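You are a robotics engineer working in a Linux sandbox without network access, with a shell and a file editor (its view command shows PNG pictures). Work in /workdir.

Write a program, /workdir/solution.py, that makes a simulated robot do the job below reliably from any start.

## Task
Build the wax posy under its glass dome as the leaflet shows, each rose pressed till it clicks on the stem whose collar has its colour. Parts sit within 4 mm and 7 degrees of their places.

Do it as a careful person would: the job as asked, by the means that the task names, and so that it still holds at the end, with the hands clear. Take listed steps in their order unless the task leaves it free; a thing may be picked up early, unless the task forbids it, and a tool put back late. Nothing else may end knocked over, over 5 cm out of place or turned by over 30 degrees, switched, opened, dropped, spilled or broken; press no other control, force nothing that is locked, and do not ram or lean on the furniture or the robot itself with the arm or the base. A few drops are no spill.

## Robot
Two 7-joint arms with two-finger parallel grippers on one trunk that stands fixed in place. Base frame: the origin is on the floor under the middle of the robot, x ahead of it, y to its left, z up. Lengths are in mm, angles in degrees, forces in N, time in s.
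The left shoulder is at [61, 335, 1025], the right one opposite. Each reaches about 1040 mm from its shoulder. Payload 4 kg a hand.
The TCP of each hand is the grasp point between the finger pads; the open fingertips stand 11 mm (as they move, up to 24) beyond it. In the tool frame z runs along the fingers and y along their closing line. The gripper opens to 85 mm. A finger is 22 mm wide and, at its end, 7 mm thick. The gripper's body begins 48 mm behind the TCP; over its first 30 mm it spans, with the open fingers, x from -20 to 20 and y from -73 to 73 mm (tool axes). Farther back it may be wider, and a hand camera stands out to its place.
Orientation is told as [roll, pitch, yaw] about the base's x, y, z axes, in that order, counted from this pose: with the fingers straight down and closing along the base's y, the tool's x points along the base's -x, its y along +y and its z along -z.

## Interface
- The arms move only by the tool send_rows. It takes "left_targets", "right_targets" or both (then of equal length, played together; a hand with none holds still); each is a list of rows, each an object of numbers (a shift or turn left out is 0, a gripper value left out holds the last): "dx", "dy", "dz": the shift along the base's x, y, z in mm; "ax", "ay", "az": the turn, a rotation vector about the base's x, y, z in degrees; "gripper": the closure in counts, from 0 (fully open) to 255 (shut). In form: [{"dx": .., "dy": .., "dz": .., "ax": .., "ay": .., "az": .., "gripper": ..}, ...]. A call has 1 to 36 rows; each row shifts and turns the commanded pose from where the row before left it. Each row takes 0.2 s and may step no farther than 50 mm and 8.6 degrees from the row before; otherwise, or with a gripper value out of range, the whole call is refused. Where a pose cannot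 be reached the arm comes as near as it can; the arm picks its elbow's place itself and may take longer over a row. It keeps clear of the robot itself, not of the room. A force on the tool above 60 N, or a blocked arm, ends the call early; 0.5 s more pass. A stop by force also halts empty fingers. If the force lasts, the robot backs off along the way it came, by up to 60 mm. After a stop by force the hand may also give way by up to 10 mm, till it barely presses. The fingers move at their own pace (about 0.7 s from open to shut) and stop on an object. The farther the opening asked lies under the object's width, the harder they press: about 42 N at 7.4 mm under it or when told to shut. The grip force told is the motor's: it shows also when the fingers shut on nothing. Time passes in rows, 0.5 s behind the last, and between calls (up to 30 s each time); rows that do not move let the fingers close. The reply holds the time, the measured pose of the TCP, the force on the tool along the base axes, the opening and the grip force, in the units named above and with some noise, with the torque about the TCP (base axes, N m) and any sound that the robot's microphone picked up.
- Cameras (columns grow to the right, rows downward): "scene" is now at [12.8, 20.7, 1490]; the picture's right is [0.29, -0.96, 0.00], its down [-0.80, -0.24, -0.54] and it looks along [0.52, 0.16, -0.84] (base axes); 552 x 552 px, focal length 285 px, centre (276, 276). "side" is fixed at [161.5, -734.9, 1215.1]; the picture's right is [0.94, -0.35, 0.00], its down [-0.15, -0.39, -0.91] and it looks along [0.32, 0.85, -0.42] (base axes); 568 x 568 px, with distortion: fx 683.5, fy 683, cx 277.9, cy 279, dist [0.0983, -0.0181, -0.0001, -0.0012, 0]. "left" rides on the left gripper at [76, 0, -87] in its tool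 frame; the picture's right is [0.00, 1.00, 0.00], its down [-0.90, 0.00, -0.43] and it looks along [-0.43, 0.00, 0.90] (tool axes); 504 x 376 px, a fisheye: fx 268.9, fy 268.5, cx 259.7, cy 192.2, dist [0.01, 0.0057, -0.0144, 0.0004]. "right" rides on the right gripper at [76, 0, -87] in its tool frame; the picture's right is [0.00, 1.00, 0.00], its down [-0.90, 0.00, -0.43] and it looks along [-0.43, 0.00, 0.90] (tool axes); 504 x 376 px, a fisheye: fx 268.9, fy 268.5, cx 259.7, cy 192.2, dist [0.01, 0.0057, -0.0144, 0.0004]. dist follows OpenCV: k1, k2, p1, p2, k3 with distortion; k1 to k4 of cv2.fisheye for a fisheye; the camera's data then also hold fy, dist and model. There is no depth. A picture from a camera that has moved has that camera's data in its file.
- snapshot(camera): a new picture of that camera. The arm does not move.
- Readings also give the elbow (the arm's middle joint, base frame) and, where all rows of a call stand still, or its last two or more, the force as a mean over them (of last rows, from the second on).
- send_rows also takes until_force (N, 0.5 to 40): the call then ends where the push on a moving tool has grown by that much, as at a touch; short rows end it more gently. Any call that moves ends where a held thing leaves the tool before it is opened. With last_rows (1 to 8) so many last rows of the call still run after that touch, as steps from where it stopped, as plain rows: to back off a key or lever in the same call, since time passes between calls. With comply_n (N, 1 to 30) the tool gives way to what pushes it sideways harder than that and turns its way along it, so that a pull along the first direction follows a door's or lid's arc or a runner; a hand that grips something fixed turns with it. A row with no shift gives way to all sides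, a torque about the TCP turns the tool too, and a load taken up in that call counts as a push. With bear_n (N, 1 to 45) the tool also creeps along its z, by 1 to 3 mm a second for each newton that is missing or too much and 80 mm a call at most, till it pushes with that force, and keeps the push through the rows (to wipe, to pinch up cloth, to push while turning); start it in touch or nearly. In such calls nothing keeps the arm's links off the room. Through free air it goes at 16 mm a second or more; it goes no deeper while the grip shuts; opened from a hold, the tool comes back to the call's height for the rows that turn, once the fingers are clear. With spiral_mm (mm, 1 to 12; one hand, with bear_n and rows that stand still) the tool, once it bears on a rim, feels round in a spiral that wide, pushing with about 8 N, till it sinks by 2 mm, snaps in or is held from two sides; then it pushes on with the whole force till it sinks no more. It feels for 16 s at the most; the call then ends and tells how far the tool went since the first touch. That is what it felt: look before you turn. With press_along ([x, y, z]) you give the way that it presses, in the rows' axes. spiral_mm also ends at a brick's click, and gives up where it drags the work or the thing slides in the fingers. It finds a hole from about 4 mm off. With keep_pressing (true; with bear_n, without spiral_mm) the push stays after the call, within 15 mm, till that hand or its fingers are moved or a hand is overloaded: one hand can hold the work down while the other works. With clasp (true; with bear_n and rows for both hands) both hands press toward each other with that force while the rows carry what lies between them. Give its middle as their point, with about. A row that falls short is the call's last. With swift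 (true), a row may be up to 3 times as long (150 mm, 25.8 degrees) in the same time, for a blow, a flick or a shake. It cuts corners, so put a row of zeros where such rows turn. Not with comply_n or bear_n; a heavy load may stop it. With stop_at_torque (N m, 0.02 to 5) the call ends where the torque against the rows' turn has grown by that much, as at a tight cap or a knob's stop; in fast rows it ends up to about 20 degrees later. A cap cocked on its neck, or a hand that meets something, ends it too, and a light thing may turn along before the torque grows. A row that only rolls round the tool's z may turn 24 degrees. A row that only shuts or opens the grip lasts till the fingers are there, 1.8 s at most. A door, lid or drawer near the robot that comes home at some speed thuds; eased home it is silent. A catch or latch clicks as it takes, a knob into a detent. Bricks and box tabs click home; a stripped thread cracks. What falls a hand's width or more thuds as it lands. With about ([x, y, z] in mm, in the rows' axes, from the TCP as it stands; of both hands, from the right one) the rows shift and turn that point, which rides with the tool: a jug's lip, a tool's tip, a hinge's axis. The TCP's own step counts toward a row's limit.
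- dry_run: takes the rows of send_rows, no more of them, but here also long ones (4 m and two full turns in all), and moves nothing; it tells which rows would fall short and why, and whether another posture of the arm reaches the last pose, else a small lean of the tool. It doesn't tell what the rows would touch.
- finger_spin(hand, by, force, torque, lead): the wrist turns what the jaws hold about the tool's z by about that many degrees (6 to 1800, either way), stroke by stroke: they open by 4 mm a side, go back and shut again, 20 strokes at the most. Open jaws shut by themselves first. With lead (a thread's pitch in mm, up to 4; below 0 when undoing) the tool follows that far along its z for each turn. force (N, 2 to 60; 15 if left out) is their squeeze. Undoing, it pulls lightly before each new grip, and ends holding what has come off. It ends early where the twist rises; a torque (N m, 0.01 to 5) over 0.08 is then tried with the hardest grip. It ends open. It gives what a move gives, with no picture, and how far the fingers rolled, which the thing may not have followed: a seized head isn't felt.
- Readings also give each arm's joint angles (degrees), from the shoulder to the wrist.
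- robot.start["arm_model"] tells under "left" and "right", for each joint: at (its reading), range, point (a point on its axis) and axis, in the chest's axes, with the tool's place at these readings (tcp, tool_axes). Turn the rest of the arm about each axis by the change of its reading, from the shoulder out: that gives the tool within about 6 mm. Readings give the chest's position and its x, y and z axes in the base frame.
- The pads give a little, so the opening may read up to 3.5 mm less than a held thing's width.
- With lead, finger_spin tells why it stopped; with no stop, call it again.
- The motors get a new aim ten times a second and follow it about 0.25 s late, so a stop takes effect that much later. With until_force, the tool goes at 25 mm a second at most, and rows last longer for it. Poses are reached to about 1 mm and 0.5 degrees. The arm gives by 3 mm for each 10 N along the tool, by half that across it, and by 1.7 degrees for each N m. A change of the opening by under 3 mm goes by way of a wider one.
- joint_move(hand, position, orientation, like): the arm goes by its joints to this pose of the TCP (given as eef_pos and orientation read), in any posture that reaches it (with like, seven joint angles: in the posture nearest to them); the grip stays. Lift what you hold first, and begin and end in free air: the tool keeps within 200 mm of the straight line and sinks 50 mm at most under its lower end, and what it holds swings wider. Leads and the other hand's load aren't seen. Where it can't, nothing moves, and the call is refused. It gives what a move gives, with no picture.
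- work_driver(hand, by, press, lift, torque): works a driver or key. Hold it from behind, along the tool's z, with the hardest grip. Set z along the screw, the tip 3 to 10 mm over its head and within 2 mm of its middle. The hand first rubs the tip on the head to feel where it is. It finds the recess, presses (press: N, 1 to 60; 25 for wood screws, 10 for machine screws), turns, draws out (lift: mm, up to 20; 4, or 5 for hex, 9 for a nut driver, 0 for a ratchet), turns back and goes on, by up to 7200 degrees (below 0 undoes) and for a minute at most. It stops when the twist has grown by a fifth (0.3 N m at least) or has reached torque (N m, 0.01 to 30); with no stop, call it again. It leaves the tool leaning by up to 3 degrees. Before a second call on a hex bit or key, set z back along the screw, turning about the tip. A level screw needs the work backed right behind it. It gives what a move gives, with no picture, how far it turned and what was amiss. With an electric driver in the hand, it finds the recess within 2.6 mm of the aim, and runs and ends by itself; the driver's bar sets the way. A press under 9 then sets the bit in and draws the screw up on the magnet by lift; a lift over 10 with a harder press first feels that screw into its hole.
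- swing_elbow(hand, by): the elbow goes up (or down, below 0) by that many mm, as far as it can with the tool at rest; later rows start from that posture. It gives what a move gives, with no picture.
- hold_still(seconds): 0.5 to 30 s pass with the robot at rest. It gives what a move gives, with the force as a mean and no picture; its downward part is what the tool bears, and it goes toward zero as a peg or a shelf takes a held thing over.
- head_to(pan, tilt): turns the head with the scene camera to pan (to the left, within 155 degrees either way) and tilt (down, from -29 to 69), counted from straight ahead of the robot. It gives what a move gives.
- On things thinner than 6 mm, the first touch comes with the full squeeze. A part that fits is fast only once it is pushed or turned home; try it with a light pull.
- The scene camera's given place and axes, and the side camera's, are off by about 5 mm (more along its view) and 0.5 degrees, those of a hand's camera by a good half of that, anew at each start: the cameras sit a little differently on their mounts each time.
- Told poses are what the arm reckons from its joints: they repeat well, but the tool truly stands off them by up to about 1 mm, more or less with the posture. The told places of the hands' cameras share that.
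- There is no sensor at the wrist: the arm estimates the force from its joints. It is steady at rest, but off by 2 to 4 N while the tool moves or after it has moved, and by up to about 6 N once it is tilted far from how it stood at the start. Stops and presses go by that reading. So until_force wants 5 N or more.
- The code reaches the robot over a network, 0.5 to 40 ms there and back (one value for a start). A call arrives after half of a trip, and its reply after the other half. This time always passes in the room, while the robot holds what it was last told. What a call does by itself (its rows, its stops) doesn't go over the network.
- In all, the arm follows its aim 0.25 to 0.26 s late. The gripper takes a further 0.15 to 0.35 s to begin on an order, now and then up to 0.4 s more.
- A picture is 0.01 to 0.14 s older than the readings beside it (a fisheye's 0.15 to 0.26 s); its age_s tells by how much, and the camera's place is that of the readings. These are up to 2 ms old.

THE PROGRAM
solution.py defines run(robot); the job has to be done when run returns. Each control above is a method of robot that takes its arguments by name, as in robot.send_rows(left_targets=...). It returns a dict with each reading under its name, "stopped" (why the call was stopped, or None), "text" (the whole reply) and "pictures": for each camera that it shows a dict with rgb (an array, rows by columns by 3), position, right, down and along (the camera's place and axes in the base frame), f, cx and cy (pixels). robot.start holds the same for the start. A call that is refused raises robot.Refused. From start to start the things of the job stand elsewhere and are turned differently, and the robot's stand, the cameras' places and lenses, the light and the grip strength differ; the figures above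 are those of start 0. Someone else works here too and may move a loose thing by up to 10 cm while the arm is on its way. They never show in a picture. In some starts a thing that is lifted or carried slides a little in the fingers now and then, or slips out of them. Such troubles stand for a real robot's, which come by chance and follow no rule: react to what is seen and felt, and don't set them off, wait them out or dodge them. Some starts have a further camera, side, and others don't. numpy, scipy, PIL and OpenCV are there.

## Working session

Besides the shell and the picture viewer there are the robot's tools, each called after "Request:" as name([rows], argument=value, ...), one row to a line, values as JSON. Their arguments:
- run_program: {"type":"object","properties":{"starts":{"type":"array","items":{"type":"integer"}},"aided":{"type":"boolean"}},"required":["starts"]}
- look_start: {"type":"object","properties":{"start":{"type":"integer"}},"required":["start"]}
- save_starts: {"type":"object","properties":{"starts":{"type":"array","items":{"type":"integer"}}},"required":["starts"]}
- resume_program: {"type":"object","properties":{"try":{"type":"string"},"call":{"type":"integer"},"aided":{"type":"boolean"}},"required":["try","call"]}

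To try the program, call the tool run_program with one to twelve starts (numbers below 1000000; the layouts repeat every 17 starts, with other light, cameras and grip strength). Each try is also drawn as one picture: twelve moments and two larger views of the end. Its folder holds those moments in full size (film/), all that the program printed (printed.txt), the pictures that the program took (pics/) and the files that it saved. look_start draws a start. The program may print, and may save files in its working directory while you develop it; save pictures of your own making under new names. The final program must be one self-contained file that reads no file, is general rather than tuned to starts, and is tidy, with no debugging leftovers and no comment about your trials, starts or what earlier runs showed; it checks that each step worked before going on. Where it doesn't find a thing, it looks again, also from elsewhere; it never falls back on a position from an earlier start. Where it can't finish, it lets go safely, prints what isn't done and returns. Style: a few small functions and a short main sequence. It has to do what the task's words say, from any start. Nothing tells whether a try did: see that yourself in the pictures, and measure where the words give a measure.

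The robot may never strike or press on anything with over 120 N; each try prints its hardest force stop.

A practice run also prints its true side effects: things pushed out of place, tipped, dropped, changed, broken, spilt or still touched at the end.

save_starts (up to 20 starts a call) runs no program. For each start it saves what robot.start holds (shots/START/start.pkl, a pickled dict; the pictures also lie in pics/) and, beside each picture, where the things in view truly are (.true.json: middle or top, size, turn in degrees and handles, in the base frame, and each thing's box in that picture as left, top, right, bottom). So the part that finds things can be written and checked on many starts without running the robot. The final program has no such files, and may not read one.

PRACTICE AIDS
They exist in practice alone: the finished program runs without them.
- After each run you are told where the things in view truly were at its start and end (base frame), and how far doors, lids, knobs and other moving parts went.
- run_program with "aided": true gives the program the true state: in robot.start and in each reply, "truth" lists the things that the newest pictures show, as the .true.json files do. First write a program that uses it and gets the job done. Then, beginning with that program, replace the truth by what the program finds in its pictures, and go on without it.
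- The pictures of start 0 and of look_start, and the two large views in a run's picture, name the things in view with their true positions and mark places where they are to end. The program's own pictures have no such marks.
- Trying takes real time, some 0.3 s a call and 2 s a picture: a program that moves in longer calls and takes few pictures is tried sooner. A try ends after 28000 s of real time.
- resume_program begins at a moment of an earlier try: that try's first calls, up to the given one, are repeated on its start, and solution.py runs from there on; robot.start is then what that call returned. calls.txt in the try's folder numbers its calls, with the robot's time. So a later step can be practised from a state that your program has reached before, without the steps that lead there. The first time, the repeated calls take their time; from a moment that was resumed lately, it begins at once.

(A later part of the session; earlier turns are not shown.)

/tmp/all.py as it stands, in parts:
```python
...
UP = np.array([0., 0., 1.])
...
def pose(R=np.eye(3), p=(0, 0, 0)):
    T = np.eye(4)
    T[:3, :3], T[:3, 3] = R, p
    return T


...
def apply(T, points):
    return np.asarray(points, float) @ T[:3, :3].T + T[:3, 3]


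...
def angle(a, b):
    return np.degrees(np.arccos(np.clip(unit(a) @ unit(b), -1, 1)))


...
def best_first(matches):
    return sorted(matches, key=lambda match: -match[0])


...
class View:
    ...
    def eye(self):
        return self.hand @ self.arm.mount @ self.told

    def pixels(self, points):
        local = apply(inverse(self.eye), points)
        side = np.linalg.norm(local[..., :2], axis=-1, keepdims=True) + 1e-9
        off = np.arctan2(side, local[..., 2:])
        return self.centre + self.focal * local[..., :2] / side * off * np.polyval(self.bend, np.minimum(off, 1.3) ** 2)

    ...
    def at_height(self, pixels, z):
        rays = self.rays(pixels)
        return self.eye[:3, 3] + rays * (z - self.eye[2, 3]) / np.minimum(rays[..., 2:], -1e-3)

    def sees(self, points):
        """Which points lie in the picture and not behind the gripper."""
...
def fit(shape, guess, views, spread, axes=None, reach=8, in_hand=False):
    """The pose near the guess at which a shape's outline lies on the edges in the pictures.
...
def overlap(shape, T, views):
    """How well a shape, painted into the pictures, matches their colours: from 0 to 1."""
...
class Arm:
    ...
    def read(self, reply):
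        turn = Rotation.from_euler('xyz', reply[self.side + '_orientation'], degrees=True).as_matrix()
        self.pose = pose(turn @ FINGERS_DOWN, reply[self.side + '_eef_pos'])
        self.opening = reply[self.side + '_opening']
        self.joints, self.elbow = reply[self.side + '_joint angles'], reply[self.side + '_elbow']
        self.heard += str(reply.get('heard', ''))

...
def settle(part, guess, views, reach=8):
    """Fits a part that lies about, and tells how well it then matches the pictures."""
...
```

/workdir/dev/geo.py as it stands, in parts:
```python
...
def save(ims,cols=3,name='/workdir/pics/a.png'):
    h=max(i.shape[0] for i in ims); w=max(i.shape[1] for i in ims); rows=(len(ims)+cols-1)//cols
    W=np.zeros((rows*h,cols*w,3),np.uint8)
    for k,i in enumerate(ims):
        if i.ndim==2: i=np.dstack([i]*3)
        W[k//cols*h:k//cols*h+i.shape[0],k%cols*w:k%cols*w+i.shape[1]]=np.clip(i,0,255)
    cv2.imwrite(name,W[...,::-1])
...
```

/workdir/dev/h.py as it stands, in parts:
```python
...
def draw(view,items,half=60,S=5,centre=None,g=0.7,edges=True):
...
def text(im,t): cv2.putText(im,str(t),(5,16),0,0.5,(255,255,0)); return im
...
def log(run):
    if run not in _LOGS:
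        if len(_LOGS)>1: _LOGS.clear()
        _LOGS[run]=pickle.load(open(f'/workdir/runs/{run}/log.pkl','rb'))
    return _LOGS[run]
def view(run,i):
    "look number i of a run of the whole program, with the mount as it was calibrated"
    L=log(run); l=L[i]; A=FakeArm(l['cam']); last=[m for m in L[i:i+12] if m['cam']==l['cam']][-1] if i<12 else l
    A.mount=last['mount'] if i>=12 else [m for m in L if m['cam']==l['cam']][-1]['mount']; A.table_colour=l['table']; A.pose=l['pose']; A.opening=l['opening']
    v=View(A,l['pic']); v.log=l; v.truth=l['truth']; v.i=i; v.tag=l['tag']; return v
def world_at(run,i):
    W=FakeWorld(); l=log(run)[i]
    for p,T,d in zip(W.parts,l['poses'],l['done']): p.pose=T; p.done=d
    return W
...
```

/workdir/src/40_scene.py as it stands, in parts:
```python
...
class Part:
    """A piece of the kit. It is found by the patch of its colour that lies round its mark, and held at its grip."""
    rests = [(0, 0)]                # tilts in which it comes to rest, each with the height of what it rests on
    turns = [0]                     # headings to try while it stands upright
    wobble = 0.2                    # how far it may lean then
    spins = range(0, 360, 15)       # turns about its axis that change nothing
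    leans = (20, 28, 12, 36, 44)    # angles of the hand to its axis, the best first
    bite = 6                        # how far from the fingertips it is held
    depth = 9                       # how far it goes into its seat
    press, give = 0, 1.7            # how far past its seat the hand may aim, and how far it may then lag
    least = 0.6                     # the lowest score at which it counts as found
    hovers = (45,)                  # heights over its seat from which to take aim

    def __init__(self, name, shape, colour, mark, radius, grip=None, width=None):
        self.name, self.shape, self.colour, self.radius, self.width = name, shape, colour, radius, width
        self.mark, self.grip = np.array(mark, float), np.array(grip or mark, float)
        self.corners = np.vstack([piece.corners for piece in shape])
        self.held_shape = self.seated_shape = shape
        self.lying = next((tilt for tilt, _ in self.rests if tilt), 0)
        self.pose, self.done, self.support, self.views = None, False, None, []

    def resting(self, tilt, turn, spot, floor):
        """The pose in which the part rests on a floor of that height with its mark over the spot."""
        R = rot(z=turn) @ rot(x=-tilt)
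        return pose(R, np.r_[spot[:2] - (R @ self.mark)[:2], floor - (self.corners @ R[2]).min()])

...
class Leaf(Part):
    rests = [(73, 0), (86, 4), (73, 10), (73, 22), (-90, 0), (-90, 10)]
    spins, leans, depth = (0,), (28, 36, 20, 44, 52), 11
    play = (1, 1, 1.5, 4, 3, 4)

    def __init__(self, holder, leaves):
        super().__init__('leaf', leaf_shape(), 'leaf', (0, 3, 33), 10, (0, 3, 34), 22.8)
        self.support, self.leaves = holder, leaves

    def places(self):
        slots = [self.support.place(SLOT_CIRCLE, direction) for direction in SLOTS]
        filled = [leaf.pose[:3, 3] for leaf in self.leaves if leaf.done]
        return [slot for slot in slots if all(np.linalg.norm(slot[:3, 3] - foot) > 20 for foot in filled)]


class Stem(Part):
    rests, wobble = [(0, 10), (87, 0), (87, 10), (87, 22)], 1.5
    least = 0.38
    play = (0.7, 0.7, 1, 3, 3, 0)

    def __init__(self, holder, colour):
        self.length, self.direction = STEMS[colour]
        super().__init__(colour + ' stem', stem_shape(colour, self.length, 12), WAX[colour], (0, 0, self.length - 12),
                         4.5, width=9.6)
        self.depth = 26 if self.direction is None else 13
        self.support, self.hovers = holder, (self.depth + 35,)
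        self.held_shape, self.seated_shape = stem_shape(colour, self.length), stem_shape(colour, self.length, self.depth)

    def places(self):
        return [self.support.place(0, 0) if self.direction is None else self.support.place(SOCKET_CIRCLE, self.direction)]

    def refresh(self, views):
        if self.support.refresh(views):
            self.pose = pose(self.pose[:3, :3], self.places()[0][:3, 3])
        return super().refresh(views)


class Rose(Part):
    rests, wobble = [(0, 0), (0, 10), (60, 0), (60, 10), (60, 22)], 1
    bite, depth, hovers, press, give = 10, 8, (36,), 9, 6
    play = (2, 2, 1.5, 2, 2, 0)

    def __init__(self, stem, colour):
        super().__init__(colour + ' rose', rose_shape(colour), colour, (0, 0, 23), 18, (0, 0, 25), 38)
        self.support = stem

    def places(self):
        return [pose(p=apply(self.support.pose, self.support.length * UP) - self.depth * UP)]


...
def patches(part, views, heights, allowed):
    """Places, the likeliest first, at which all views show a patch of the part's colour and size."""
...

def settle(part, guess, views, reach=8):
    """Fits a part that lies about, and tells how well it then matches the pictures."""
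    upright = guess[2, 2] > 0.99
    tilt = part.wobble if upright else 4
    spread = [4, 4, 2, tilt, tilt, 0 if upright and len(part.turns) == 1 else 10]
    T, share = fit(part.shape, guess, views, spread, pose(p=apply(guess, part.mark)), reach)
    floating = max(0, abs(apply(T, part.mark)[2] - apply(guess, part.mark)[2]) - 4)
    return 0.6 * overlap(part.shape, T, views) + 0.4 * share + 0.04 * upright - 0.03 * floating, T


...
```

```bash
cd /workdir && grep -E "look.*aim" runs/013_start0/trace.txt | tail -7 | cut -c1-120; cat > dev/t12.py <<'EOF'
exec(open('/workdir/dev/h.py').read())
run=sys.argv[1]; ims=[]
for i in map(int,sys.argv[2:]):
    v=view(run,i); W=world_at(run,i); p=W.parts[v.log['part']]
    T=v.hand@v.log['hold']
    ims.append(text(draw(v,[(p.held_shape,T)],half=70,S=4),i))
save(ims,3)
EOF
python3 dev/t12.py 013_start0 $(grep -E "look.*aim" runs/013_start0/trace.txt | tail -6 | awk '{print $3}')
```

```text
1652.9   look 200 aim<put<install [460.1  83.6 858.6 301.1 -29.2 -17.4] j [ 48  31  42 128 -94  43 -52]
1683.6   look 204 aim<put<install [441.1  77.6 859.6 195.5  -5.4  19.4] j [ 42  44  31  85 -32  76 -17]
1715.5   look 208 aim<put<install [439.2 131.1 872.5 224.4 -14.   14.3] j [ 39  38  38  98 -40  70 -28]
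1747.5   look 212 aim<put<install [480.8 106.9 884.8 254.3 -19.2   5.6] j [ 42  37  43  98 -49  67 -52]
1749.7   look 213 aim<put<install [480.6 103.3 885.2 253.8 -14.6   4.1] j [ 47  37  45  98 -46  65 -56]
1756.6   look 214 aim<put<install [480.4 103.9 884.8 254.  -13.8   4.3] j [ 48  38  46  97 -45  65 -57]
1758.8   look 215 aim<put<install [480.5 100.9 883.9 253.8  -9.2   2.6] j [ 52  38  48  97 -42  63 -62]
```

View /workdir/pics/a.png

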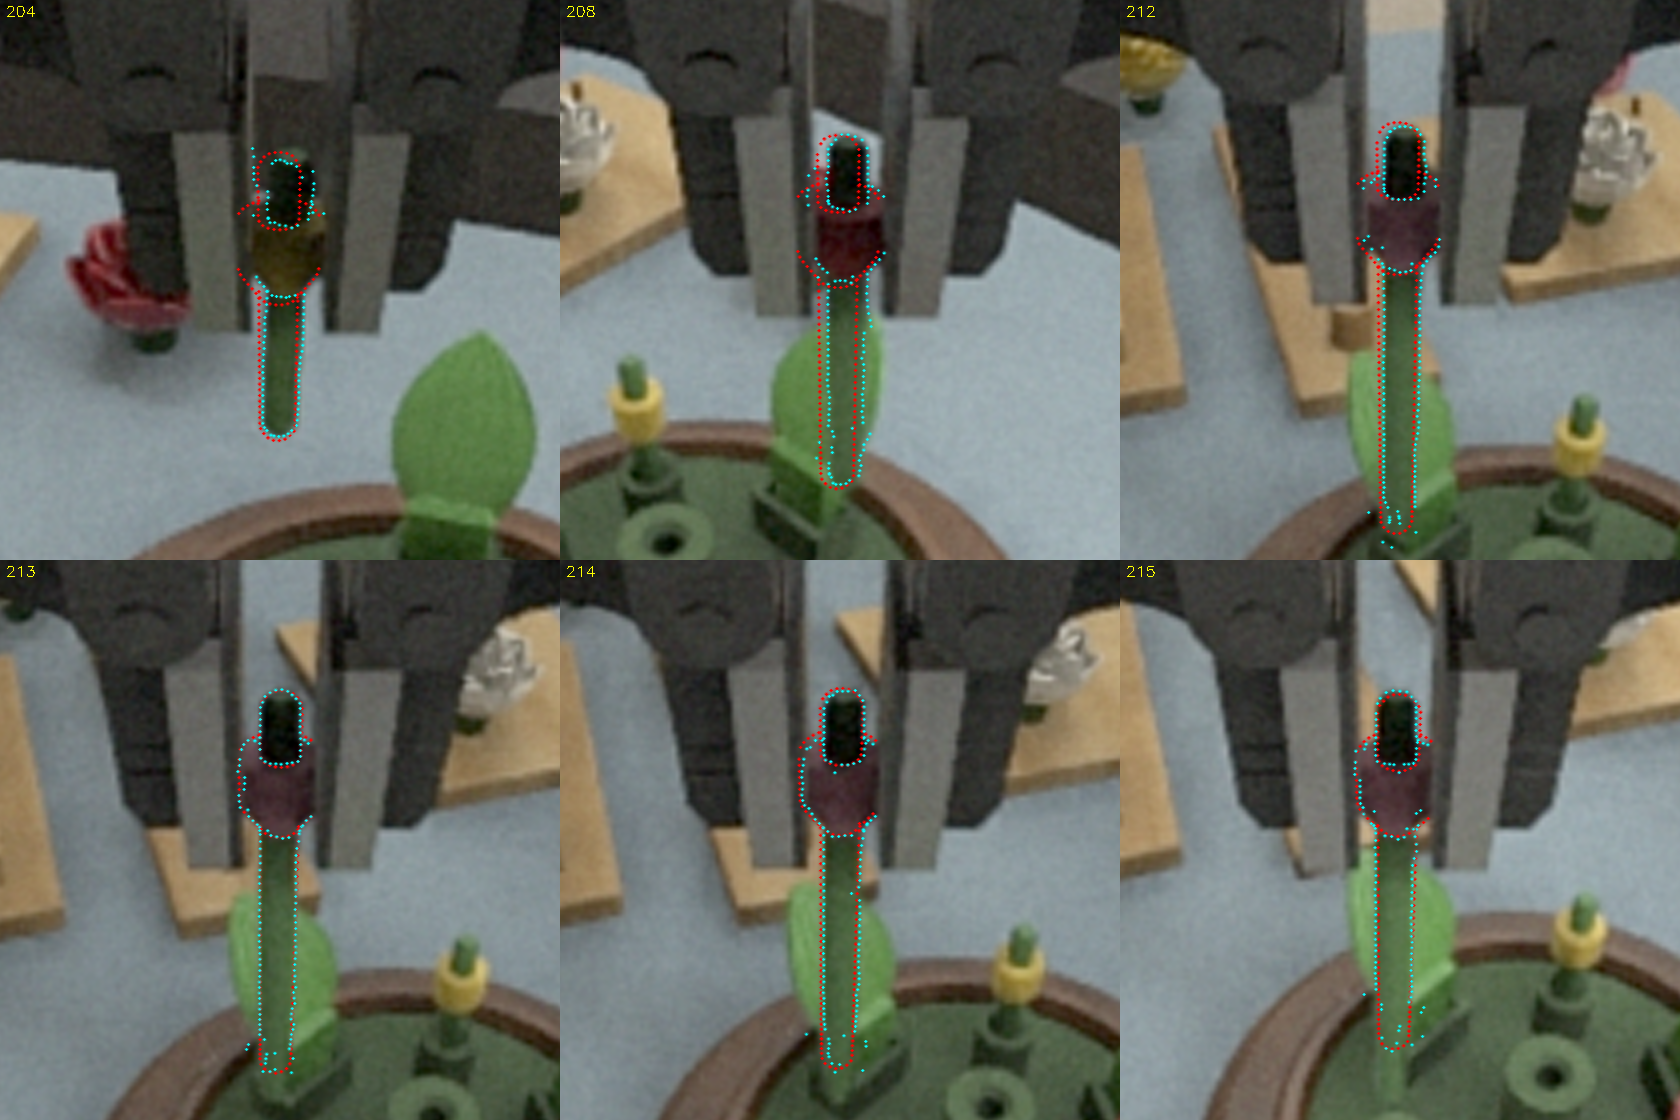

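```bash
cd /workdir && cat > dev/t13.py <<'EOF'
exec(open('/workdir/dev/h.py').read())
run='013_start0'; ims=[]
for i in (36,49,64):
    v=view(run,i); W=world_at(run,i); p=min(W.parts[2:5],key=lambda p:np.linalg.norm(p.pose[:2,3]-v.hand[:2,3]-[40,0]))
    s,T=settle(p,p.pose,[v],4); print(i,s,apply(T,p.mark)-apply(p.pose,p.mark),angle(T[:3,2],UP),angle(p.pose[:3,2],UP), v.eye[:3,3]-apply(T,p.mark))
    ims.append(text(draw(v,[(p.shape,p.pose)],half=60,S=4),i))
    ims.append(text(draw(v,[(p.shape,T)],half=60,S=4,centre=apply(p.pose,p.corners).mean(0)),'fit'))
save(ims[::2]+ims[1::2],3)
EOF
python3 dev/t13.py
```

```text
36 0.9015397965842276 [-0.86  1.84 -0.13] 72.52620431492299 71.41125529538398 [-10.09  -3.87 167.69]
49 0.862370997793253 [-0.95  1.87  0.3 ] 72.92629574049073 72.47202963394925 [  6.13  -1.47 167.64]
64 0.8728809601643861 [-0.72  1.75  0.32] 73.07131980129212 72.43361007004385 [  6.01  -0.91 167.04]
```

View /workdir/pics/a.png

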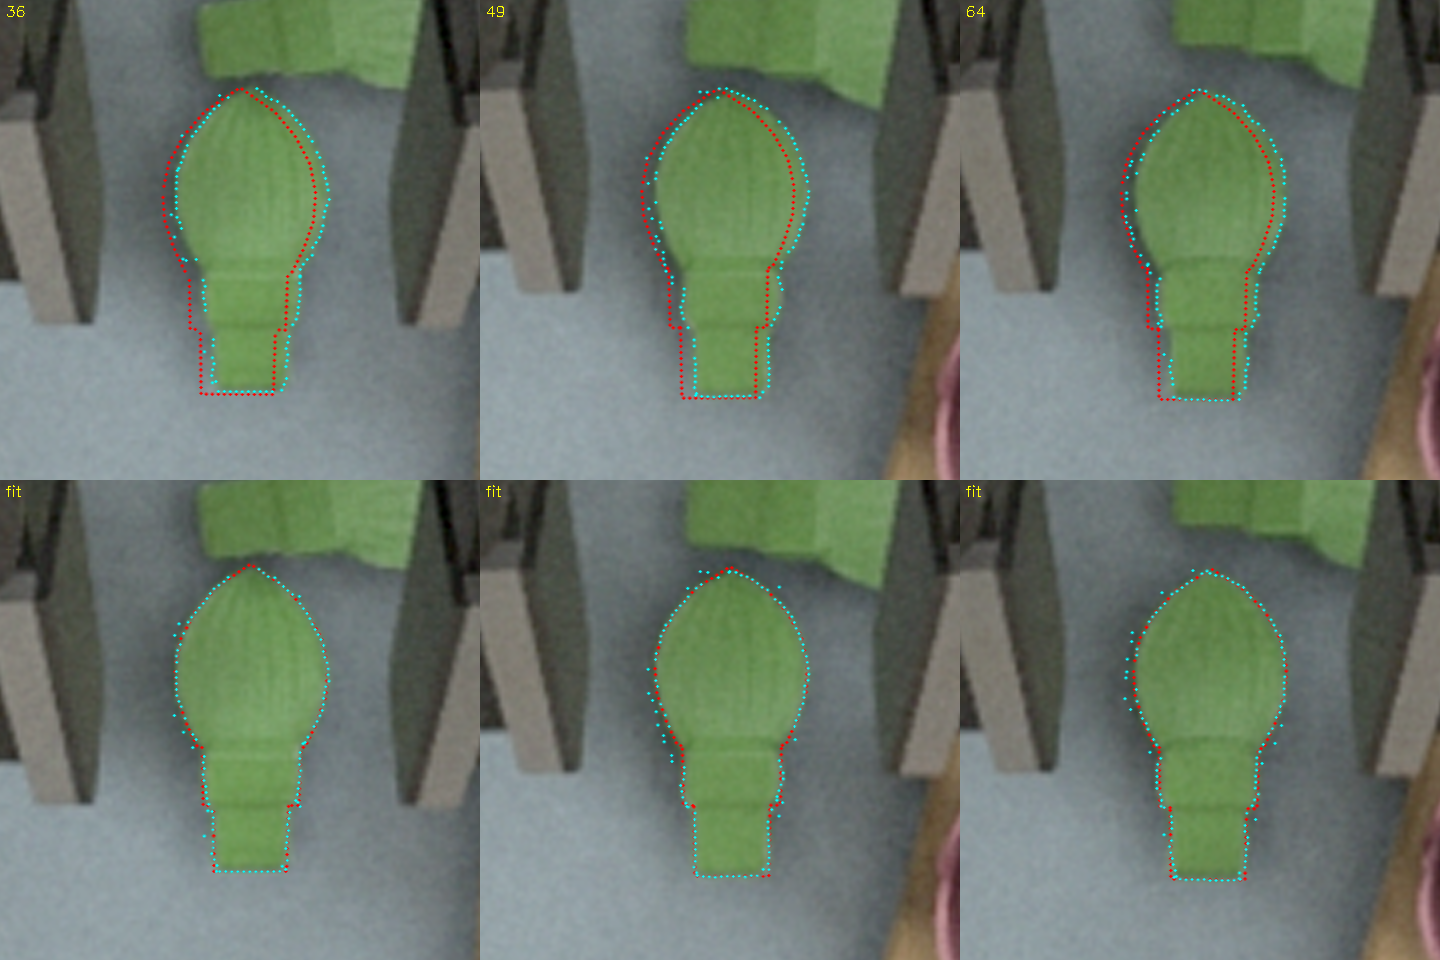

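```bash
cd /workdir && python3 - <<'EOF'
import re
s=open('src/40_scene.py').read()
a=s.index('def settle('); 
s=s[:a]+'''Match = namedtuple('Match', 'score pose usual')


def settle(part, guess, views, usual=True):
    """Fits a part that lies about: at the height and tilt of the guess or, unless it lies as usual, in any way."""
    mark = apply(guess, part.mark)
    turn = 0 if guess[2, 2] > 0.99 and len(part.turns) == 1 else 10
    reach = min(12, 2600 / min(np.linalg.norm(view.eye[:3, 3] - mark) for view in views))
    spread = [4, 4, 0, 0, 0, turn] if usual else [4, 4, 3, 6, 6, turn]
    T, share = fit(part.shape, guess, views, spread, pose(p=mark), reach)
    floating = max(0, abs(apply(T, part.mark)[2] - mark[2]) - 5)
    return Match(0.6 * overlap(part.shape, T, views) + 0.4 * share + 0.04 * usual - 0.03 * floating, T, usual)


def recognise(part, views, table, allowed, rests):
    """What may be the part in these views, lying in one of these ways or nearly so; the best match first."""
    heights = [apply(part.resting(tilt, 0, UP, table + floor), part.mark)[2] for tilt, floor in rests]
    found = []
    for spot in patches(part, views, heights, allowed):
        near = sorted((view for view in views if view.sees(spot[None])[0]),
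                      key=lambda view: np.linalg.norm(view.eye[:3, 3] - spot))[:4]
        guesses = []
        for (tilt, floor), height in zip(rests, heights):
            if abs(height - spot[2]) < 13 and near:
                centre = near[0].at_height(near[0].pixels(spot), height)
                turns = range(0, 360, 20) if tilt else part.turns
                poses = [part.resting(tilt, turn, centre, table + floor) for turn in turns]
                scores = np.array([overlap(part.shape, T, near) for T in poses])
                peaks = (scores >= np.roll(scores, 1)) & (scores >= np.roll(scores, -1)) | (tilt == 0)
                guesses += [Match(scores[i], poses[i], (tilt, floor) in part.rests) for i in np.flatnonzero(peaks)]
        guesses = best_first(guesses)[:max(6, len(rests) // 2)]
        if guesses and guesses[0].score > max([0.1] + [0.45 * match.score for match in found]):
            matches = best_first(settle(part, guess.pose, near) for guess in guesses if guess.usual)
            matches += [settle(part, match.pose, near) for match in matches[:1]]
            if not matches or matches[-1].score < 0.85:
                matches += [settle(part, guess.pose, near, False) for guess in guesses]
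            found += best_first(matches)[:1]
    return best_first(found)


'''
s=s.replace('''    wobble = 0.2                    # how far it may lean then
''','''    odd_rests = []                  # further ways of lying, to try when it is looked at closely
''')
s=s.replace('''    rests = [(73, 0), (86, 4), (73, 10), (73, 22), (-90, 0), (-90, 10)]
''','''    rests = [(73, 0), (73, 10), (-90, 0), (-90, 10)]
    odd_rests = list(product((55, 73, 90, -80, -105), (2, 8, 14, 22, 32)))
''')
s=s.replace('''    rests, wobble = [(0, 10), (87, 0), (87, 10), (87, 22)], 1.5
''','''    rests = [(0, 10), (87, 0), (87, 10)]
    odd_rests = list(product((50, 70, 90, 110), (2, 10, 22, 32)))
''')
s=s.replace('''    rests, wobble = [(0, 0), (0, 10), (60, 0), (60, 10), (60, 22)], 1
''','''    rests = [(0, 0), (0, 10), (60, 0), (60, 10)]
    odd_rests = list(product((30, 60, 90), (4, 12, 22, 32)))
''')
s=s.replace("self.pose, self.done, self.support, self.views = None, False, None, []","self.pose, self.support, self.done, self.doubtful, self.score = None, None, False, False, 0")
open('src/40_scene.py','w').write(s)
EOF
sed -n 1,60p dev/t10.py; sed -n 1,40p dev/t4.py
```

```text
# offline: plans for every part of every surveyed layout (perception from the stored survey)
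exec(open('/workdir/dev/t4.py').read().split("if __name__")[0])
class FR:
    Refused=Exception
    start={k:v for s,g in (('left',1),('right',-1)) for k,v in {s+'_orientation':[0,0,90*g],s+'_eef_pos':[330,500*g,1050],s+'_opening':85,s+'_joint angles':[0]*6+[120],s+'_elbow':[0,0,1400]}.items()}
def world_of(a):
    f='/tmp/w%s.pkl'%a; W=World(FR())
    if not os.path.exists(f):
        V=load(SURVEYS[int(a)]); tr=truths(V); V=[v for v in V if v.tag=='survey']
        for A in {v.arm for v in V}: calibrate(A,[v for v in V if v.arm is A])
        W.base.pose=pose(p=np.array([t for t in tr if t['name']=='walnut base'][0]['centre'])-13*UP); W.table=Table(V,W.base.pose)
        for p in W.parts[1:]: p.pose=best_match(W,p,V)
        W.table.add_strangers(W.parts)
        for p in W.parts[1:]:
            if p.pose is not None:
                e=min(np.linalg.norm(centre(p,p.pose)-t['centre']) for t in tr if t['name']==NAMES[p.name])
                if e>6: print(a,'OFF',p.name,round(e))
        pickle.dump((W.table.__dict__,[p.pose for p in W.parts]),open(f,'wb'))
    d,P=pickle.load(open(f,'rb')); W.table=Table.__new__(Table); W.table.__dict__=d
    for p,T in zip(W.parts,P): p.pose=T
    return W
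if __name__=='__main__':
  for a in sys.argv[1:]:
    W=world_of(a); out=[]; t0=time.time()
    for parts in W.steps:
        while not all(p.done for p in parts):
            loose=[p for p in parts if not p.done]
            if any(p.pose is None for p in loose): out.append('MISSING '+loose[0].name); p=loose[0]; p.pose=p.seats()[0]; p.done=True; continue
            for direct in (True,False):
                r=next(merge(*(plans(W,p,direct) for p in loose),key=lambda w:w[0].cost),None)
                if r: break
            if not r: out.append('NOWAY %s %s'%(loose[0].name,loose[0].pose[:3,3].round())); p=loose[0]; p.pose=p.seats()[0]; p.done=True; continue
            plan,way=r; p=plan.part; W.busy=plan.arm; hold=inverse(plan.hand)@p.pose
            out.append('%s%s:%s%.0f/%.0f z%.0f'%(''.join(w[0] for w in p.name.split()),'' if direct else '*ROUGH',plan.arm.side[0],plan.cost,angle(-plan.hand[:3,2],p.pose[:3,2]),way[-3][2,3]))
            p.pose=way[-1]@hold; p.done=direct; plan.arm.pose=moved(way[-1],40*UP); plan.arm.joints=[0]*7
            if len(out)>25: break
    print(a,'%.0fs'%(time.time()-t0),' '.join(out),flush=True)
exec(open('/workdir/dev/h.py').read())
NAMES={'base':'walnut base','holder':'green stem holder','leaf':'wax leaf','dome':'glass dome','yellow stem':'short stem','red stem':'medium stem','pink stem':'long stem','white stem':'tall stem',**{c+' rose':c+' wax rose' for c in STEMS}}
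def centre(part,T):
    return apply(T,(0,6,24) if part.name=='leaf' else (0,0,part.corners[:,2].max()/2))
if __name__=='__main__':
  R={}
  for run in [SURVEYS[int(a)] for a in sys.argv[1:]]:
    V=load(run); tr=truths(V); V=[v for v in V if v.tag=='survey']; t0=time.time()
    for A in {v.arm for v in V}: calibrate(A,[v for v in V if v.arm is A])
    B=np.array([t for t in tr if t['name']=='walnut base'][0]['centre'])
    def allowed(p):
        d=p-B; return (d[:,0]>-200)&(d[:,0]<240)&(d[:,1]>-350)&(d[:,1]<460)&~((d[:,0]>128)&(abs(d[:,1]+25)<235))
    for part in kit()[:3]+kit()[5:]:
        t0=time.time(); F=recognise(part,V,740,allowed); out=[]
        for s,T in F[:4 if part.name=='leaf' else 2]:
            c=centre(part,T); t=min((t for t in tr if t['name']==NAMES[part.name]),key=lambda t:np.linalg.norm(c-t['centre'])); e=c-t['centre']
            if np.linalg.norm(e)>15: out.append('%.2f X'%s)
            else: out.append('%.2f %s t%d/%d'%(s,'%d,%d,%d'%tuple(e.round()),angle(T[:3,2],UP),t['tilt'])+(' y%d'%wrap(heading(T[:3,0])-t['yaw']) if part.name=='leaf' else ' y%d'%wrap(heading(T[:3,0])-t['yaw']-90,120) if part.name=='holder' else ''))
        R.setdefault(part.name,[]).append('%s:%s'%(run[9:],' | '.join(out)))
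  pickle.dump(R,open('/tmp/R%s.pkl'%sys.argv[1],'wb'))
```

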